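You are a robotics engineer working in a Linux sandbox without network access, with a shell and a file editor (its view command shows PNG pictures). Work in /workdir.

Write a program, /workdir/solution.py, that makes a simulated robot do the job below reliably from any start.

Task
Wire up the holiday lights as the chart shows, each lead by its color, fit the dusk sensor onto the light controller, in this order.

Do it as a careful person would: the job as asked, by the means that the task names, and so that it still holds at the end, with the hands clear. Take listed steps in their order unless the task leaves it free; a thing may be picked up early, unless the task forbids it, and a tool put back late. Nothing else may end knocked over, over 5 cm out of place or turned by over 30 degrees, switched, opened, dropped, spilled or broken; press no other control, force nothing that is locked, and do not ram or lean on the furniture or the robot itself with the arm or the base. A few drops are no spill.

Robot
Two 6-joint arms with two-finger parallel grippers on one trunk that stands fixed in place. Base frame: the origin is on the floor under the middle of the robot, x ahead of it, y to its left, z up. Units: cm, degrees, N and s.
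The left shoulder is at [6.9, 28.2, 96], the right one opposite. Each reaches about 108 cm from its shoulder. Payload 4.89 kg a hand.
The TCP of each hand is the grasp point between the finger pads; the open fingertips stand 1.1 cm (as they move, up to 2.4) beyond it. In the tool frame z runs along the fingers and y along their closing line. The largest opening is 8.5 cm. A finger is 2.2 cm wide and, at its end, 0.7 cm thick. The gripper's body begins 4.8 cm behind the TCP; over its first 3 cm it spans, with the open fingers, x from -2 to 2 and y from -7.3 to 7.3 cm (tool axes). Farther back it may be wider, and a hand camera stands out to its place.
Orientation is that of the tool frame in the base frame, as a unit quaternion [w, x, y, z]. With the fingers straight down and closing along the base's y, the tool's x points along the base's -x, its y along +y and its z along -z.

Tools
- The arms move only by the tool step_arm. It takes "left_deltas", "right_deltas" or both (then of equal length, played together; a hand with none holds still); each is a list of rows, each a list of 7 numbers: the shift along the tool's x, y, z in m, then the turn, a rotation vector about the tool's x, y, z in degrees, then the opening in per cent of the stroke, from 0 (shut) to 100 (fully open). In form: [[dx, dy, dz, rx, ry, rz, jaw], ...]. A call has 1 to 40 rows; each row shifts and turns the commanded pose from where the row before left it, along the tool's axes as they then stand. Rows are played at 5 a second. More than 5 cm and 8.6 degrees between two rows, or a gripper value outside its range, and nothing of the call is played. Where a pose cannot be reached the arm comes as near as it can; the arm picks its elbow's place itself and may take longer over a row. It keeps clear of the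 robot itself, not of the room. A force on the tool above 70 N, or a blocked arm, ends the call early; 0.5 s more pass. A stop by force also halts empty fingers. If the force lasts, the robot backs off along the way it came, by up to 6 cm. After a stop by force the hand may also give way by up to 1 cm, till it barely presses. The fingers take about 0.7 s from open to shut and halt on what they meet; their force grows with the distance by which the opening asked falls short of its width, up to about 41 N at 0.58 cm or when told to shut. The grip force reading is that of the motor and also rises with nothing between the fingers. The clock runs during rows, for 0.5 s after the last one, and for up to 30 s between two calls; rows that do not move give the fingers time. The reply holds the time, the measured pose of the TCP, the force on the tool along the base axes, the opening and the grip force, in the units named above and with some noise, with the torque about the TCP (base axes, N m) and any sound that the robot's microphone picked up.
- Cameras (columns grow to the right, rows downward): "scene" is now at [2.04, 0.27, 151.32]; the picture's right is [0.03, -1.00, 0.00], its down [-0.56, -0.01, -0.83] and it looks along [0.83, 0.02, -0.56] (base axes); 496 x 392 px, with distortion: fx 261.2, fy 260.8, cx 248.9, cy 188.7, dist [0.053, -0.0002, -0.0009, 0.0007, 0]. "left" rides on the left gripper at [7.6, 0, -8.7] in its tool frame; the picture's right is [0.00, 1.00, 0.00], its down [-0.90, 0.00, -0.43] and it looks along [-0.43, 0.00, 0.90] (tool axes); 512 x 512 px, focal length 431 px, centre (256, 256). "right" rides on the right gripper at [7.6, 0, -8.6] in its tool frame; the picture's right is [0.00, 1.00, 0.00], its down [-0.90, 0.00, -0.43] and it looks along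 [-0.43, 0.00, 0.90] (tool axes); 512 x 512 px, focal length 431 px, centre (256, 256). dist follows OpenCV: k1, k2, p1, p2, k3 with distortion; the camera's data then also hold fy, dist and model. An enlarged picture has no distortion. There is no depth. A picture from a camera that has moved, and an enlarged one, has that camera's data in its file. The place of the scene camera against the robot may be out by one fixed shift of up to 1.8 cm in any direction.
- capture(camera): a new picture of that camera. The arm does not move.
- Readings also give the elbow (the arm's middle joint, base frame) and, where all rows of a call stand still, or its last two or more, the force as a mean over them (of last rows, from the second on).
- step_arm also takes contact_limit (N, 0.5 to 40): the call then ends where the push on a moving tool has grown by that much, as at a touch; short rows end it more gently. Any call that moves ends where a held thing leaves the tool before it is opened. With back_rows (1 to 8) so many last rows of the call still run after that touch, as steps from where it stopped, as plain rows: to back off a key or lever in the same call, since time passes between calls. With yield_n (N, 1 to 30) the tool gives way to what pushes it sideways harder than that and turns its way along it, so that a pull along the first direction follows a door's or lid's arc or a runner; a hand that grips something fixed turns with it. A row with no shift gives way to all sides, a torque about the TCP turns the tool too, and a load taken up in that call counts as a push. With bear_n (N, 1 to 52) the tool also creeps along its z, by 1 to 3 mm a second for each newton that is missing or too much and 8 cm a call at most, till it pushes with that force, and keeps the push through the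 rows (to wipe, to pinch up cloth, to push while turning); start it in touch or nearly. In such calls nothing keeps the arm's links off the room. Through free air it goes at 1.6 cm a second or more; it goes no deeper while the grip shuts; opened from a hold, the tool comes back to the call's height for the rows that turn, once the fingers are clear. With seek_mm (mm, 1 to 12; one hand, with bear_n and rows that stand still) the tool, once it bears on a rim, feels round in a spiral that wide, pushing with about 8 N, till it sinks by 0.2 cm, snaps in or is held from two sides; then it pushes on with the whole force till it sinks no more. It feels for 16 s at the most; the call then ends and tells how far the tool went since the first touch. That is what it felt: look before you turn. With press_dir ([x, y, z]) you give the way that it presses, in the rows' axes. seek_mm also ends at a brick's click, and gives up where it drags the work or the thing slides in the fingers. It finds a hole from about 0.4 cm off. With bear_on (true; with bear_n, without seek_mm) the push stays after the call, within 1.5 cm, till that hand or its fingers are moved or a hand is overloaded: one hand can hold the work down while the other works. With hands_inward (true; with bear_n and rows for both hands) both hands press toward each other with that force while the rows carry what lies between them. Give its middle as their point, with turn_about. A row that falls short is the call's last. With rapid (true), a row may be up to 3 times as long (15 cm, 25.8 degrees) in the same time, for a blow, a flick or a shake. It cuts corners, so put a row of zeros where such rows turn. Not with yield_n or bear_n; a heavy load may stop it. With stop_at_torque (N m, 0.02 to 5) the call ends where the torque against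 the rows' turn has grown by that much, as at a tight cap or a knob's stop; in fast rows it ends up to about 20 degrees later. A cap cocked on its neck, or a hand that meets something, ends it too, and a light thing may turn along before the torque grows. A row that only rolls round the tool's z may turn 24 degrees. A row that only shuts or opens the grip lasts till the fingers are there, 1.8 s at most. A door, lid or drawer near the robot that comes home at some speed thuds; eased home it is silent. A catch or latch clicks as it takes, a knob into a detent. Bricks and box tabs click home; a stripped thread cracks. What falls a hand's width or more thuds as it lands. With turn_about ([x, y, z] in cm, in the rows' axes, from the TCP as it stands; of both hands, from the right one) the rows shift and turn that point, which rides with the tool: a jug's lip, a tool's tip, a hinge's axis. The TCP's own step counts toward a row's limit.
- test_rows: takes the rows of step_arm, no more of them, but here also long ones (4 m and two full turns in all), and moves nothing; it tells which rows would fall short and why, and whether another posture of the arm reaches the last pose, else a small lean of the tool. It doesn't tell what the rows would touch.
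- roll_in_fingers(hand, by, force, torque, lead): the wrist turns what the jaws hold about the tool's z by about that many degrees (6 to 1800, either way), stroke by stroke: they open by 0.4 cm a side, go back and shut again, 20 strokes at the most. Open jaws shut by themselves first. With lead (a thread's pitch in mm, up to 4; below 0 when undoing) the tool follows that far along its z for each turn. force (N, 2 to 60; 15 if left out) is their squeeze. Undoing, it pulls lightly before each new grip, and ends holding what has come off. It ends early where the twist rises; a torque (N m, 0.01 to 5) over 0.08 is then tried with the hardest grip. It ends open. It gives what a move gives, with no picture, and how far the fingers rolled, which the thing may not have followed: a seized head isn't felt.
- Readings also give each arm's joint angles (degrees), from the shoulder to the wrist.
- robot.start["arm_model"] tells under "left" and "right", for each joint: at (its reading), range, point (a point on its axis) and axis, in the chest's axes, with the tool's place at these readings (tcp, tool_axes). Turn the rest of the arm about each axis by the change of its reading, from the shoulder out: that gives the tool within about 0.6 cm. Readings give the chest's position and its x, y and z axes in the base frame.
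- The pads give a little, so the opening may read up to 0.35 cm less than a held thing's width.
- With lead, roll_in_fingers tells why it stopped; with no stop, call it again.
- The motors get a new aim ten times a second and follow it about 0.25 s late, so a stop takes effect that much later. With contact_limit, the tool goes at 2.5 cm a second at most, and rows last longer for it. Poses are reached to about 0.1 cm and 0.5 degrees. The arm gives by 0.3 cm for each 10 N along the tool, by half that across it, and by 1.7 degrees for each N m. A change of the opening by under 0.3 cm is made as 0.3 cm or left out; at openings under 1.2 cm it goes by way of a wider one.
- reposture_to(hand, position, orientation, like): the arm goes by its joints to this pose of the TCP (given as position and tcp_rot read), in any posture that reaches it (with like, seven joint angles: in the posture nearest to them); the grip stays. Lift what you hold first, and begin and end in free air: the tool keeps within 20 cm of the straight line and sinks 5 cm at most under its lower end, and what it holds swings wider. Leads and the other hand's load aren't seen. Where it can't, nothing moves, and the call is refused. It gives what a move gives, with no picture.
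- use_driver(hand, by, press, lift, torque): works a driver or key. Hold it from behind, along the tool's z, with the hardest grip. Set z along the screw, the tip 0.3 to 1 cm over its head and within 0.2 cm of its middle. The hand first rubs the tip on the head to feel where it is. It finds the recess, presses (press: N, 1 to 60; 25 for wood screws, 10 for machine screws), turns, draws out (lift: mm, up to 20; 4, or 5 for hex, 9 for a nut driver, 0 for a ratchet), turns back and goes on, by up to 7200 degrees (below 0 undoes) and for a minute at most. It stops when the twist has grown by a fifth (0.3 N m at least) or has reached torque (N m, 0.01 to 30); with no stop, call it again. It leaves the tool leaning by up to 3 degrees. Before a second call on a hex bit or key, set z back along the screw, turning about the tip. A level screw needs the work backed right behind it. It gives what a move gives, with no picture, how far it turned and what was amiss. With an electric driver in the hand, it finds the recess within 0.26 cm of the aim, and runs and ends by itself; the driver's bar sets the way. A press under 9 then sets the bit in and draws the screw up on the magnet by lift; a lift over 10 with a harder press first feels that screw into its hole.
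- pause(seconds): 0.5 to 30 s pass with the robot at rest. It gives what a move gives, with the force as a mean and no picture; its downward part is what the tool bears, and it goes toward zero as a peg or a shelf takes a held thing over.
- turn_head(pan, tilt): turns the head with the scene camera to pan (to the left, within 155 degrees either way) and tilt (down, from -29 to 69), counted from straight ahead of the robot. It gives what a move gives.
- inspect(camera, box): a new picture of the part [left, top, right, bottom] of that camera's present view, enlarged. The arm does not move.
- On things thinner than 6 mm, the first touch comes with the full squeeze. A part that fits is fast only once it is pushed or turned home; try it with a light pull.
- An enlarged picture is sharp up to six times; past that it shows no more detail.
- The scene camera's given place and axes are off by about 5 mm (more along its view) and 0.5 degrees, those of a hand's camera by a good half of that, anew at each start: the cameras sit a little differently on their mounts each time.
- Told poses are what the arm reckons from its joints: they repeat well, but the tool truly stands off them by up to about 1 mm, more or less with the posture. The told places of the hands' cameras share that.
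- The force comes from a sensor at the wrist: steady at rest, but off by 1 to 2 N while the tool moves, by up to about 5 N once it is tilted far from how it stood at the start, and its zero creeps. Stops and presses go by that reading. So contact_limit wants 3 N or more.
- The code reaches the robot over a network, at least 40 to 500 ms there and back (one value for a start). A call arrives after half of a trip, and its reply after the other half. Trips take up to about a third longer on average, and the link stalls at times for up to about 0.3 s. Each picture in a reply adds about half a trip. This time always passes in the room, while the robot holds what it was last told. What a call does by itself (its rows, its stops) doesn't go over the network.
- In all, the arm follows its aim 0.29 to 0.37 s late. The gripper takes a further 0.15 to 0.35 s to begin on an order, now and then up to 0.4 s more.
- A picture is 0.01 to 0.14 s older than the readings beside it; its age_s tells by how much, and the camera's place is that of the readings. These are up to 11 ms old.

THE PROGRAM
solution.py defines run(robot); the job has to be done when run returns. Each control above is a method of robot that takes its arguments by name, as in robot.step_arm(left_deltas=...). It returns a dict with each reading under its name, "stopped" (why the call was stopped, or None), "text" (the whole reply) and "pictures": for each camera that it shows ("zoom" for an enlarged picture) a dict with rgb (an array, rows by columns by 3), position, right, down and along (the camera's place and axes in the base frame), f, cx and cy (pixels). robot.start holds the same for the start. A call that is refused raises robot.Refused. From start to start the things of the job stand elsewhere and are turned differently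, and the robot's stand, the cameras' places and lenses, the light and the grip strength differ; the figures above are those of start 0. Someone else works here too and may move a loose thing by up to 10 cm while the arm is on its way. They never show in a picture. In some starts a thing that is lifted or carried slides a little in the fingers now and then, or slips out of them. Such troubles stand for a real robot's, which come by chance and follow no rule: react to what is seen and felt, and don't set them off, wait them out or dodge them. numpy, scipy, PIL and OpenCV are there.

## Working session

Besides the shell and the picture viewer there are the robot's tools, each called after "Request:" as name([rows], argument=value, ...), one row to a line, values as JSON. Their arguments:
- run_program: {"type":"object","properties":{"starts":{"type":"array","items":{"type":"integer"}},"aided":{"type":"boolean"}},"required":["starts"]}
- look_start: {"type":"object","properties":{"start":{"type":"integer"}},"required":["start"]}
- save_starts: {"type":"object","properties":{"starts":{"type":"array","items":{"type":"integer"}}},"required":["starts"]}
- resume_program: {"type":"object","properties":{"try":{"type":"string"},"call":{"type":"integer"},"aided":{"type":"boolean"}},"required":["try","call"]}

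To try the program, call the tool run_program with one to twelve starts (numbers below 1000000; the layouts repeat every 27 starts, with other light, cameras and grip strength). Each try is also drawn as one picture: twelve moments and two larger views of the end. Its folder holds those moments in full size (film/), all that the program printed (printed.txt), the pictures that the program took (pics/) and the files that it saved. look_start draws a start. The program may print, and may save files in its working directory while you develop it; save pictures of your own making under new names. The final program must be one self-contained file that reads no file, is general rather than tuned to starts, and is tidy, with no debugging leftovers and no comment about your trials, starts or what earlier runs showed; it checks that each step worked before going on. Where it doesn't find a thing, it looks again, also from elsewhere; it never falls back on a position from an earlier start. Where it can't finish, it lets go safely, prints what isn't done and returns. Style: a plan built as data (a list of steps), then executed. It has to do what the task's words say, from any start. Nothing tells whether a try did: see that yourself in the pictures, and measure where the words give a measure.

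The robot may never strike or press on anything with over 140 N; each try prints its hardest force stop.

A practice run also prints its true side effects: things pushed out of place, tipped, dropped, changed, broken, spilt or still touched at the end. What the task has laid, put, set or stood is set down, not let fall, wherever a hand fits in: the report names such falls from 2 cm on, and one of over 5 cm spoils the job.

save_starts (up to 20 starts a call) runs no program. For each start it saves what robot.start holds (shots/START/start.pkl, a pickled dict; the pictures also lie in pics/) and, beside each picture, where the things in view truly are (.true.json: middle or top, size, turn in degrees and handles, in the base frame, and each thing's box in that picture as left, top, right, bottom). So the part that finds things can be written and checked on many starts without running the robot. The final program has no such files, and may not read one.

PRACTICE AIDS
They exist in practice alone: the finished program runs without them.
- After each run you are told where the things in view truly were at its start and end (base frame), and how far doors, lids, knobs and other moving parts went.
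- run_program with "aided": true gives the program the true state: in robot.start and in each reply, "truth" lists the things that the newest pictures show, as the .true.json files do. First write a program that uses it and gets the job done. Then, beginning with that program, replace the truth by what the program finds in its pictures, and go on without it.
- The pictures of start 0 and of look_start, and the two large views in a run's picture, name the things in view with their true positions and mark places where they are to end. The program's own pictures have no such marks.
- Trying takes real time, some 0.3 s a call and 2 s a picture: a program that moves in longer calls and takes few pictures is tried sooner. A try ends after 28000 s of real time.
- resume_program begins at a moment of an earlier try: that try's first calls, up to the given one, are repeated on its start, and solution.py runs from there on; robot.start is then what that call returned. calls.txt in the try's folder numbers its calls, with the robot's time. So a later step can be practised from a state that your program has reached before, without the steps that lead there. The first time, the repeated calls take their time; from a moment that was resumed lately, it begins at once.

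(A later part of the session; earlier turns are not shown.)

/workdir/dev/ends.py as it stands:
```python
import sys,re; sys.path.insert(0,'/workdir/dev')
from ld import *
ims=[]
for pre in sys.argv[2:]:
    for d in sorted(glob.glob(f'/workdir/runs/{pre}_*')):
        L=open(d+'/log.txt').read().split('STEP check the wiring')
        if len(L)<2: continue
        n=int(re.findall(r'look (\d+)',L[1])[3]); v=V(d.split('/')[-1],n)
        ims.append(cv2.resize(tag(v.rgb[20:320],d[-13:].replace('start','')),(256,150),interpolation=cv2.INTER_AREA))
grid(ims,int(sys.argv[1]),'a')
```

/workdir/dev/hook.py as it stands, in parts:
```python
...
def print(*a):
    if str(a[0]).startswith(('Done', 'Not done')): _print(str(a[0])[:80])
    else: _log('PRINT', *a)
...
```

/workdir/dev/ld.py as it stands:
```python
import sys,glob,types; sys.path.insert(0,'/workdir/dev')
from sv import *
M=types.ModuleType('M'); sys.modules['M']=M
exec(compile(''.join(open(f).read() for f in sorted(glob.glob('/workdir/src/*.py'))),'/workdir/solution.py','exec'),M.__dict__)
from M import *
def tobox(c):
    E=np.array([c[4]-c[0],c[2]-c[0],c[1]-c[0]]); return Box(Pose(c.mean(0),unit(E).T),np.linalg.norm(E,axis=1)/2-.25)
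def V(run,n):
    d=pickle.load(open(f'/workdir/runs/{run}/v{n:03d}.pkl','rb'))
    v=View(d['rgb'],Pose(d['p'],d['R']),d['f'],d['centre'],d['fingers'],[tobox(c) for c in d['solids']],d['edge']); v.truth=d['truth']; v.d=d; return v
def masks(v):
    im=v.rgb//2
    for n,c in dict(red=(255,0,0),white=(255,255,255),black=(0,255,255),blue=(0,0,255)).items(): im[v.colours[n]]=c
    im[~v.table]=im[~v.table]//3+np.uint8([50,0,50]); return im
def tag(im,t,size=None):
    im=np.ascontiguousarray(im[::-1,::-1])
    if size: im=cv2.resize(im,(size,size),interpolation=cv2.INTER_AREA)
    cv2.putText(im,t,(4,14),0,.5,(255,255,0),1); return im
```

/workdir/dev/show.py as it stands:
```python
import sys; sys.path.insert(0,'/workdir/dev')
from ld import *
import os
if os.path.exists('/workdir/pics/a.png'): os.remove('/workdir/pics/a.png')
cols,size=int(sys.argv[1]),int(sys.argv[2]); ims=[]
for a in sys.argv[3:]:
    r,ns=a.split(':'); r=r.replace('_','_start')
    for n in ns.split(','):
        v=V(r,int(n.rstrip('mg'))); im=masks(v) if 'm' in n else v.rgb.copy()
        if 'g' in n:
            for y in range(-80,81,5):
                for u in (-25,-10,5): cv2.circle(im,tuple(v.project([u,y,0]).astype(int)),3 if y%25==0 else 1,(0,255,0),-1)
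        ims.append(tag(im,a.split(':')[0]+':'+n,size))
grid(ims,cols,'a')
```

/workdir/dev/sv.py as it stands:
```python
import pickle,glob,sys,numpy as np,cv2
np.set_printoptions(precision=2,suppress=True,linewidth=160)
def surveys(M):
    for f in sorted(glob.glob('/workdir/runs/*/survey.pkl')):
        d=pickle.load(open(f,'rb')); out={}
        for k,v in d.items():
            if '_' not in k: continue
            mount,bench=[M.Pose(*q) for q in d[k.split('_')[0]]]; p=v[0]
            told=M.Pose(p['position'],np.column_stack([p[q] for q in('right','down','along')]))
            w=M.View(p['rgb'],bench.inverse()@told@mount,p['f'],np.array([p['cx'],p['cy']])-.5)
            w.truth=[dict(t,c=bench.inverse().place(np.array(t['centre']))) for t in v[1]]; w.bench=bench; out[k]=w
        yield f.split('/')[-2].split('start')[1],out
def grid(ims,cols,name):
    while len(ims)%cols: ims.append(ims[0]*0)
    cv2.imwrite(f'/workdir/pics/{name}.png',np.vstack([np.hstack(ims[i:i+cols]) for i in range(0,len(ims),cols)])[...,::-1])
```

View /workdir/pics/a.png

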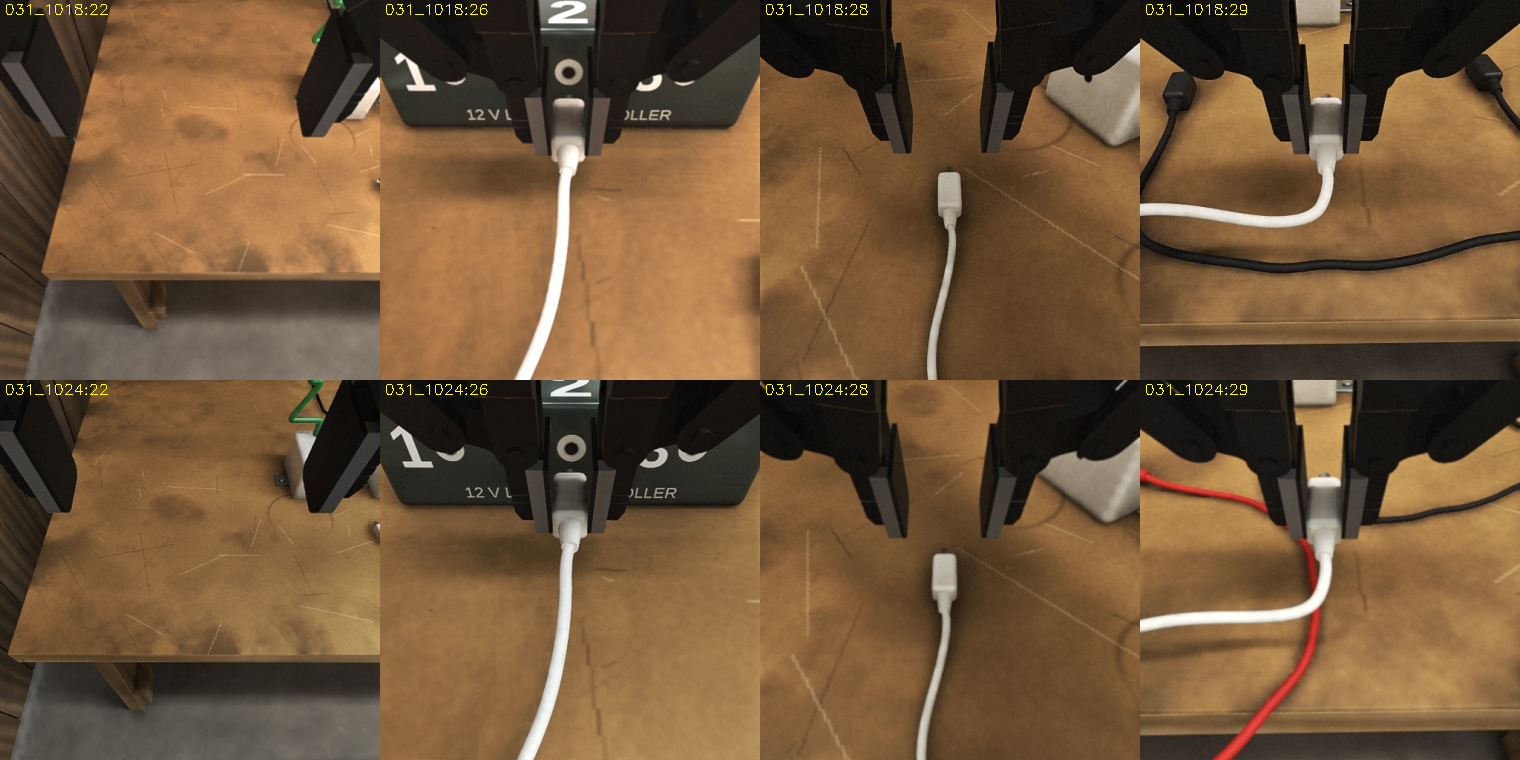

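Request:
run_program(starts=[1013,1018,1019,1024,1064,1015], aided=true)

```text
start 1013: the program ran to its end; ended at 214 s after 97 calls; force stops 0; side effects: none; picture: runs/032_start1013/film.png
truly, at the start (base frame, cm): red lead middle [63.9, -7.6, 73.3]; red plug middle [77.2, -3.8, 73.7], turned -120.0 degrees; red plug middle [67.1, -21.1, 73.7], turned -120.0 degrees; white lead middle [60.8, 18.5, 73.2]; white plug middle [71.6, 27.2, 73.7], turned -97.0 degrees; white plug middle [69.0, 7.3, 73.7], turned -97.0 degrees; black lead middle [62.3, -38.4, 73.3]; black plug middle [70.6, -27.4, 73.7], turned -83.0 degrees; black plug middle [72.9, -47.3, 73.7], turned -83.0 degrees; light controller middle [88.0, -10.0, 77.2], turned -90.0 degrees
truly, at the end (base frame, cm): red lead middle [65.3, -8.9, 73.3]; red plug middle [77.2, -3.8, 73.7], turned -120.0 degrees; red plug middle [69.7, -23.6, 73.7], turned -124.0 degrees; white lead middle [72.7, -22.6, 75.8]; white plug middle [81.6, -33.0, 76.8], turned -91.0 degrees; black lead middle [62.3, -38.4, 73.3]; black plug middle [70.6, -27.4, 73.7], turned -83.0 degrees; black plug middle [72.9, -47.3, 73.7], turned -83.0 degrees; light controller middle [88.0, -10.0, 77.2], turned -90.0 degrees
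Done.

start 1018: the program ran to its end; ended at 254 s after 112 calls; force stops 0; side effects: none; picture: runs/032_start1018/film.png
truly, at the start (base frame, cm): red lead middle [62.3, -0.4, 73.3]; red plug middle [70.9, 10.6, 73.7], turned -84.0 degrees; white lead middle [65.3, 16.9, 73.3]; white plug middle [68.9, 30.2, 73.7], turned -62.0 degrees; white plug middle [78.5, 12.6, 73.7], turned -62.0 degrees; black lead middle [63.6, -27.2, 73.3]; black plug middle [72.3, -16.4, 73.7], turned -85.0 degrees; black plug middle [73.9, -36.4, 73.7], turned -85.0 degrees; light controller middle [88.0, 0.0, 77.2], turned -90.0 degrees; dusk sensor middle [93.2, -37.7, 74.4], turned 92.0 degrees
truly, at the end (base frame, cm): red lead middle [64.0, -20.4, 73.6]; red plug middle [69.1, -19.9, 73.7], turned 164.0 degrees; white lead middle [73.5, -13.1, 75.7]; white plug middle [81.6, -23.0, 76.8], turned -90.0 degrees; black lead middle [63.6, -27.5, 73.3]; black plug middle [73.9, -36.4, 73.7], turned -85.0 degrees; light controller middle [88.0, 0.0, 77.2], turned -90.0 degrees
Done.

start 1019: the program ran to its end; ended at 214 s after 96 calls; force stops 0; side effects: none; picture: runs/032_start1019/film.png
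truly, at the start (base frame, cm): red lead middle [72.3, 11.7, 73.3]; red plug middle [85.0, 17.3, 73.7], turned -113.0 degrees; red plug middle [77.3, -1.2, 73.7], turned -113.0 degrees; white lead middle [71.0, 34.0, 73.3]; white plug middle [78.6, 45.5, 73.7], turned -80.0 degrees; white plug middle [82.2, 25.8, 73.7], turned -80.0 degrees; black lead middle [68.1, -23.4, 73.3]; black plug middle [74.1, -10.9, 73.7], turned -72.0 degrees; black plug middle [80.2, -29.9, 73.7], turned -72.0 degrees; light controller middle [93.0, 5.0, 77.2], turned -90.0 degrees
truly, at the end (base frame, cm): red lead middle [72.3, 11.5, 73.3]; red plug middle [85.0, 17.3, 73.7], turned -113.0 degrees; red plug middle [77.2, -1.1, 73.7], turned -111.0 degrees; white lead middle [77.1, -7.1, 75.4]; white plug middle [86.5, -18.0, 76.8], turned -90.0 degrees; white plug middle [86.6, 4.9, 76.8], turned -90.0 degrees; black lead middle [68.1, -23.4, 73.3]; black plug middle [74.1, -10.9, 73.7], turned -72.0 degrees; black plug middle [80.2, -29.9, 73.7], turned -72.0 degrees; light controller middle [93.0, 5.0, 77.2], turned -90.0 degrees
Done.

start 1024: the program ran to its end; ended at 269 s after 122 calls; force stops 0; side effects: none; picture: runs/032_start1024/film.png
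truly, at the start (base frame, cm): red lead middle [62.1, -3.5, 73.3]; red plug middle [71.1, 7.1, 73.7], turned -87.0 degrees; red plug middle [72.2, -12.9, 73.7], turned -87.0 degrees; white lead middle [67.4, 14.9, 73.3]; white plug middle [75.6, 26.0, 73.7], turned -83.0 degrees; white plug middle [78.2, 6.1, 73.7], turned -83.0 degrees; black lead middle [72.6, -32.9, 73.3]; black plug middle [78.4, -20.3, 73.7], turned -71.0 degrees; black plug middle [84.9, -39.2, 73.7], turned -71.0 degrees; light controller middle [88.0, 0.0, 77.2], turned -90.0 degrees; dusk sensor middle [91.7, -35.4, 74.4], turned -122.0 degrees
truly, at the end (base frame, cm): red lead middle [62.5, -4.7, 73.3]; red plug middle [67.6, 11.9, 73.7], turned -41.0 degrees; red plug middle [73.3, -13.2, 73.8], turned -74.0 degrees; white lead middle [72.9, -12.9, 75.2]; white plug middle [81.5, -23.0, 76.7], turned -90.0 degrees; white plug middle [81.6, 0.0, 76.8], turned -89.0 degrees; black lead middle [72.6, -32.9, 73.3]; black plug middle [78.4, -20.3, 73.7], turned -71.0 degrees; black plug middle [84.9, -39.2, 73.7], turned -71.0 degrees; light controller middle [88.0, 0.0, 77.2], turned -90.0 degrees
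Done.

start 1064: the program ran to its end; ended at 222 s after 100 calls; force stops 0; side effects: none; picture: runs/032_start1064/film.png
truly, at the start (base frame, cm): red lead middle [65.0, 3.0, 73.3]; red plug middle [77.1, 9.7, 73.7], turned -107.0 degrees; red plug middle [71.1, -9.4, 73.7], turned -107.0 degrees; white lead middle [67.0, 32.9, 73.3]; white plug middle [78.7, 40.4, 73.7], turned -104.0 degrees; white plug middle [74.0, 20.9, 73.7], turned -104.0 degrees; black lead middle [66.7, -20.2, 73.3]; black plug middle [78.6, -11.2, 73.7], turned -103.0 degrees; black plug middle [74.2, -30.7, 73.7], turned -103.0 degrees; light controller middle [88.0, 0.0, 77.2], turned -90.0 degrees
truly, at the end (base frame, cm): red lead middle [65.0, 2.7, 73.3]; red plug middle [77.1, 9.7, 73.7], turned -107.0 degrees; white lead middle [72.5, -12.4, 75.7]; white plug middle [81.6, -23.0, 76.8], turned -90.0 degrees; black lead middle [66.7, -20.2, 73.3]; black plug middle [74.2, -30.7, 73.7], turned -103.0 degrees; light controller middle [88.0, 0.0, 77.2], turned -90.0 degrees
Done.

start 1015: the program ran to its end; ended at 267 s after 114 calls; force stops 0; side effects: none; picture: runs/032_start1015/film.png
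truly, at the start (base frame, cm): red lead middle [62.6, -3.8, 73.3]; red plug middle [71.4, 6.9, 73.7], turned -86.0 degrees; red plug middle [72.9, -13.0, 73.7], turned -86.0 degrees; white lead middle [63.7, 26.8, 73.3]; white plug middle [72.8, 37.2, 73.7], turned -88.0 degrees; white plug middle [73.7, 17.3, 73.7], turned -87.0 degrees; black lead middle [64.7, -21.9, 73.3]; black plug middle [79.0, -17.5, 73.7], turned -123.0 degrees; black plug middle [68.0, -34.2, 73.7], turned -123.0 degrees; light controller middle [88.0, 0.0, 77.2], turned -90.0 degrees; dusk sensor middle [75.6, -24.4, 74.4], turned -155.0 degrees
truly, at the end (base frame, cm): red lead middle [62.7, -3.9, 73.3]; red plug middle [71.4, 6.9, 73.7], turned -86.0 degrees; red plug middle [72.9, -13.0, 73.7], turned -84.0 degrees; white lead middle [73.8, -14.0, 75.1]; white plug middle [81.6, -23.0, 76.8], turned -90.0 degrees; white plug middle [81.6, -0.1, 76.8], turned -89.0 degrees; black lead middle [64.7, -21.9, 73.3]; black plug middle [79.0, -17.5, 73.7], turned -123.0 degrees; black plug middle [68.0, -34.2, 73.7], turned -123.0 degrees; light controller middle [88.0, 0.0, 77.2], turned -90.0 degrees
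Done.
```

```bash
cd /workdir; sed -i 's/v.rgb\[20:320\]/v.rgb[slice(*((100,400) if "look 0 look 0" in L[1] else (20,320)))]/; s/(256,150)/(1536\/\/max(4,int(sys.argv[1])),900\/\/max(4,int(sys.argv[1])))/' dev/ends.py; python dev/ends.py 3 032; for d in runs/032_*; do grep -B1 'push \[-11' $d/log.txt | head -1 | cut -c1-110; done
```

```text
[172]     . r 31 [-11.66 -30.02   5.93] hd0 tilt15 F [0.3 1.4 0.5] w 1.41  
[233]     . r 31 [-11.7  -30.03   5.69] hd0 tilt15 F [-0.1  1.1 -1.1] w 1.4  
[222]     . r 31 [-11.64 -29.95   5.77] hd0 tilt15 F [-0.3  0.  -0.2] w 1.41  
[179]     . l 30 [-12.37 -29.96   5.99] hd1 tilt32 F [-0.5  0.1 -0.1] w 1.4  
[226]     . r 31 [-12.04 -29.93   6.1 ] hd0 tilt15 F [ 0.3 -0.1  0.2] w 1.4  
[184]     . r 30 [-12.04 -30.03   5.64] hd-0 tilt15 F [-0.1  1.5  0.2] w 1.4  
```

View /workdir/pics/a.png

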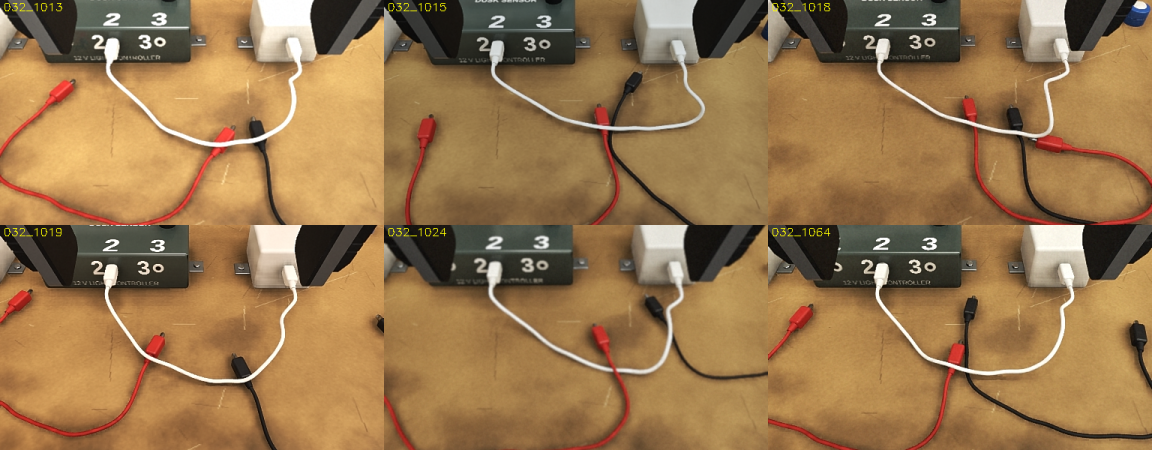

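```bash
cd /workdir; python dev/show.py 4 380 032_1018:21,24,25,27 032_1024:21,24,25,27;  grep -v '    \. ' runs/032_start1018/log.txt | sed -n '/STEP draw the white/,/star cpu/p' | grep -v look | cut -c1-100
```

```text
[69] STEP draw the white lead free cpu3
[71]    found white plug [-13.97  30.27   0.7 ] hd30 up1 mis0.04 | true [-14.    30.22   0.67] hd28 
[71]    found white plug [-4.43 12.65  0.7 ] hd26 up1 mis0.05 | true [-4.42 12.61  0.67] hd28 tilt90
[79]  take white plug [-13.97  30.27   0.7 ] hd30 up1 mis0.04
[84]    found white plug [-14.07  30.22   0.7 ] hd30 up1 mis0.05 | true [-14.16  30.22   0.7 ] hd28 
[96]  took left hold [-0.27 -0.    2.11] goal [-12.9  58.    0.7] 75
[117] STEP plug the white lead into output 2 cpu5
[122]    found white plug [-12.79  57.91   0.7 ] hd75 up1 mis0.05 | true [-12.87  57.93   0.7 ] hd75
[122]    found white plug [-7.93 19.01  0.7 ] hd-57 up1 mis0.06 | true [-7.92 19.15  0.7 ] hd-57 til
[122]  take white plug [-7.93 19.01  0.7 ] hd-57 up1 mis0.06
[128]    found white plug [-7.89 19.03  0.7 ] hd-58 up1 mis0.08 | true [-7.92 19.15  0.7 ] hd-57 til
[139]  took left hold [-0.26 -0.    2.13] goal [-1.4  0.   3.8] 0
[154]  push [-4.4  0.   3.8]
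[154]    INHAND white plug err [-0.13  0.01  0.03] tilt90 yaw-90.0
[165]  push_home True snap [ 2.6 -0.1 -0.8]
[170] STEP plug the white lead into star cpu6
```

View /workdir/pics/a.png

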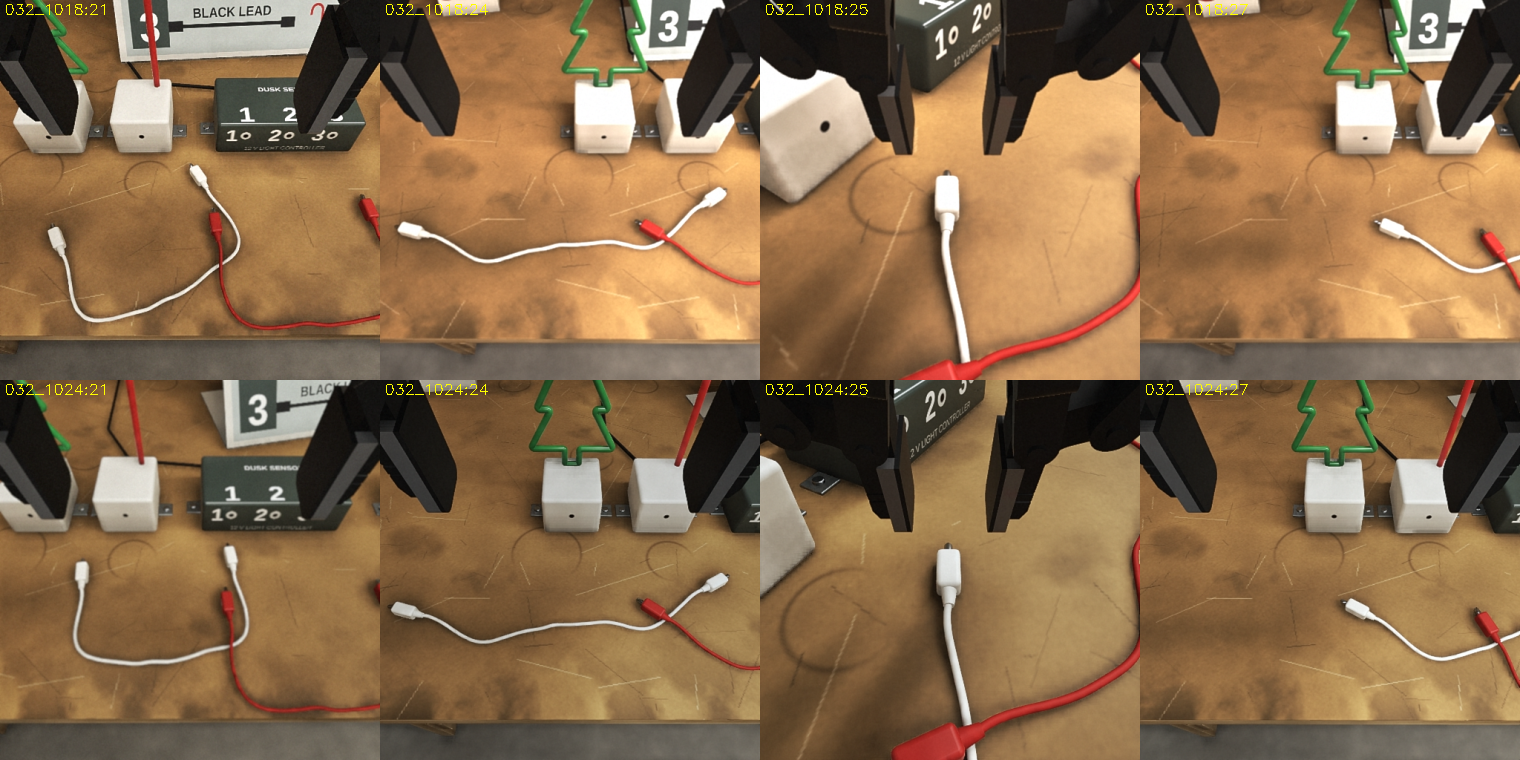

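```bash
cd /workdir; awk -F'[][]' '$2>=180 && $2<=282' runs/030_start1087/log.txt | cut -c1-100 | grep -v 'w 8.5'; cat > /tmp/t7.py <<'EOF'
import sys,time; sys.path.insert(0,'/workdir/dev')
from ld import *
np.set_printoptions(precision=2,suppress=True,linewidth=200)
v=V('030_start1087',72); c=np.array(v.contrasts)
for k in range(3): print(c[k,231,212:262:3])
for k in range(3): print(c[k,190:280:5,260])
EOF
python /tmp/t7.py; python dev/show.py 4 380 030_1087:72m,97,97m,98,98m,99m,31,32
```

```text
[181]     . l 7 [-7.91 17.3   3.21] hd-5 tilt15 F [ 1.3 -0.2  0.4] w 1.4  
[182]     . l 4 [-7.91 17.3   3.21] hd-5 tilt15 F [ 0.9 -0.2  0.6] w 2.88  
[185]     . l 8 [-9.71 17.4   9.93] hd-5 tilt15 F [ 1.1 -0.4 -0.6] w 2.88  
[185] STEP plug the white lead into output 2 cpu6
[187]     . l 8 [-21.42  27.08  29.23] hd-0 tilt8 F [ 0.7 -0.4  0.2] w 2.88  
[190]   look 28 left
[190]    found white plug [-8.45 29.41  0.7 ] hd-26 up1 mis0.05
[190]    found white plug [-7.15 17.01  0.7 ] hd3 up1 mis0.05
[194]   look 29 left
[194]    found white plug [-7.17 17.15  0.7 ] hd6 up1 mis0.05
[194]    found white plug [-8.52 29.55  0.7 ] hd-24 up1 mis0.06
[199]   look 30 left
[199]    found white plug [-7.19 17.08  0.7 ] hd5 up1 mis0.05
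[199]    found white plug [-8.53 29.41  0.7 ] hd-26 up1 mis0.05
[204]   look 31 left
[204]    found white plug [-7.16 16.66  0.7 ] hd-5 up1 mis0.20
[204] SETBACK tilted [-7.18 16.99  0.98] 6
[204]  take white plug [-7.18 16.99  0.98] hd2 up1 mis0.05
[207]     . l 4 [-7.42 23.04 12.56] hd-87 tilt15 F [1.2 0.3 0.9] w 2.92  
[210]     . l 14 [-10.75  16.86   9.25] hd2 tilt21 F [ 0.8 -0.4  0.3] w 2.92  
[210]   look 32 left
[210]    found white plug [-7.15 17.12  0.7 ] hd4 up1 mis0.06
[214]     . l 3 [-8.96 16.89  4.7 ] hd2 tilt21 F [ 1.1 -1.5  0.5] w 2.92  
[217]     . l 12 [-8.19 16.9   2.84] hd3 tilt21 F [ 0.9 -1.   0.6] w 2.92  
[219]     . l 4 [-8.2  16.9   2.84] hd3 tilt21 F [ 0.8 -0.7  0.9] w 1.4  
[222]     . l 3 [-9.95 16.85  7.22] hd3 tilt21 F [ 0.8 -0.6  0.6] w 1.4  
[222]  took left hold [-0.28  0.    2.1 ] goal [-1.4  0.   3.8] 0
[224]     . l 2 [-11.    16.82   7.23] hd3 tilt21 F [ 1.4 -0.9  0.2] w 1.4  
[231]     . l 10 [-11.09   0.05   7.16] hd0 tilt15 F [1.2 0.  0.2] w 1.4  
[235]     . l 5 [-5.16 -0.01  5.71] hd0 tilt15 F [ 1.1 -0.6  1.4] w 1.4  
[235]  push [-4.4  0.   3.8]
[236]     . l 5 [-4.06  0.01  5.9 ] hd-0 tilt15 F [ 0.4 -0.4  0.3] w 1.4  
[240]     . l 26 [-3.06 -0.09  5.74] hd0 tilt14 F [-0.1  0.6  0. ] w 1.4  STOP stopped in row 16 (le
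[244]     . l 5 [-3.96 -0.03  5.79] hd0 tilt15 F [ 1.1 -0.1  0.1] w 1.4  
[245]     . l 2 [-3.95 -0.04  6.05] hd0 tilt15 F [ 1.7 -0.5  0.8] w 1.4  
[248]     . l 25 [-3.   -0.03  6.07] hd-0 tilt14 F [-0.6 -0.2  2.3] w 1.4  STOP stopped in row 16 (l
[252]     . l 5 [-3.93  0.    6.07] hd-0 tilt15 F [ 1.4 -0.8  1. ] w 1.4  
[253]     . l 3 [-3.97  0.    5.54] hd-0 tilt15 F [ 0.7 -0.9  0.8] w 1.4  
[257]     . l 25 [-3.07  0.    5.56] hd0 tilt14 F [-1.5  0.2  0.3] w 1.4  STOP stopped in row 16 (le
[260]     . l 5 [-3.97  0.07  5.59] hd0 tilt15 F [ 1.9 -0.9 -0.4] w 1.4  
[262]     . l 4 [-4.   -0.02  6.26] hd0 tilt15 F [ 1.4 -0.2 -0.3] w 1.4  
[267]     . l 26 [-2.55 -0.02  6.28] hd-0 tilt14 F [-0.3 -0.4  0.6] w 1.4  STOP stopped in row 21 (l
[269]     . l 2 [-2.55  0.    6.29] hd-0 tilt14 F [-8.6  1.2  0.5] w 1.4  
[270]     . l 2 [-2.53 -0.01  6.3 ] hd-0 tilt14 F [-17.6   2.5   3.7] w 1.4  
[272]     . l 2 [-2.5  -0.02  6.33] hd-0 tilt13 F [-26.    4.    2.8] w 1.4  
[273]     . l 2 [-2.45 -0.01  6.34] hd-0 tilt13 F [-34.7   4.9   3.8] w 1.4  
[274]     . l 2 [-2.42 -0.01  6.36] hd-0 tilt13 F [-43.2   4.    5. ] w 1.4  
[275]     . l 2 [-2.41 -0.01  6.36] hd-0 tilt12 F [-46.3   3.9   3.7] w 1.4  
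[276]     . l 2 [-2.4  -0.01  6.37] hd-0 tilt12 F [-49.    4.4   4.2] w 1.4  
[277]     . l 2 [-2.36  0.    6.36] hd-0 tilt12 F [-50.6   2.8   3.7] w 1.4  
[277]  push_home False  [-52.   3.   4.]
[281]     . l 15 [-4.74 -0.02  6.27] hd-0 tilt15 F [ 0.9 -0.7  1. ] w 1.4  
[281] SETBACK the white plug did not go home
[281] PRINT plug the white lead into output 2: the white plug did not go home
[281]  let_go
[ 0.   -0.   -0.1  -0.46 -0.48 -0.48 -0.48 -0.49 -0.64 -0.42 -0.32 -0.3  -0.29 -0.3  -0.28 -0.28 -0.29]
[0.03 0.03 0.42 0.73 0.7  0.7  0.7  0.75 1.   0.82 0.63 0.61 0.6  0.59 0.59 0.59 0.59]
[-0.03 -0.04 -0.1   0.    0.03  0.05  0.05 -0.09 -0.75 -1.13 -0.81 -0.72 -0.62 -0.53 -0.46 -0.42 -0.39]
[-0.24 -0.55 -0.53 -0.73 -0.6  -0.45 -0.27 -0.29 -0.29 -0.28 -0.3  -0.29 -0.37 -0.41 -0.4  -0.39 -0.11 -0.05]
[0.55 0.76 0.75 1.05 1.15 0.97 0.54 0.59 0.59 0.6  0.59 0.6  0.7  0.64 0.63 0.64 0.44 0.26]
[-0.14 -0.07 -0.03 -0.97 -2.3  -2.34 -2.09 -0.88 -0.42 -0.31 -0.26 -0.23 -0.23  0.15  0.15  0.14 -1.21 -1.28]
```

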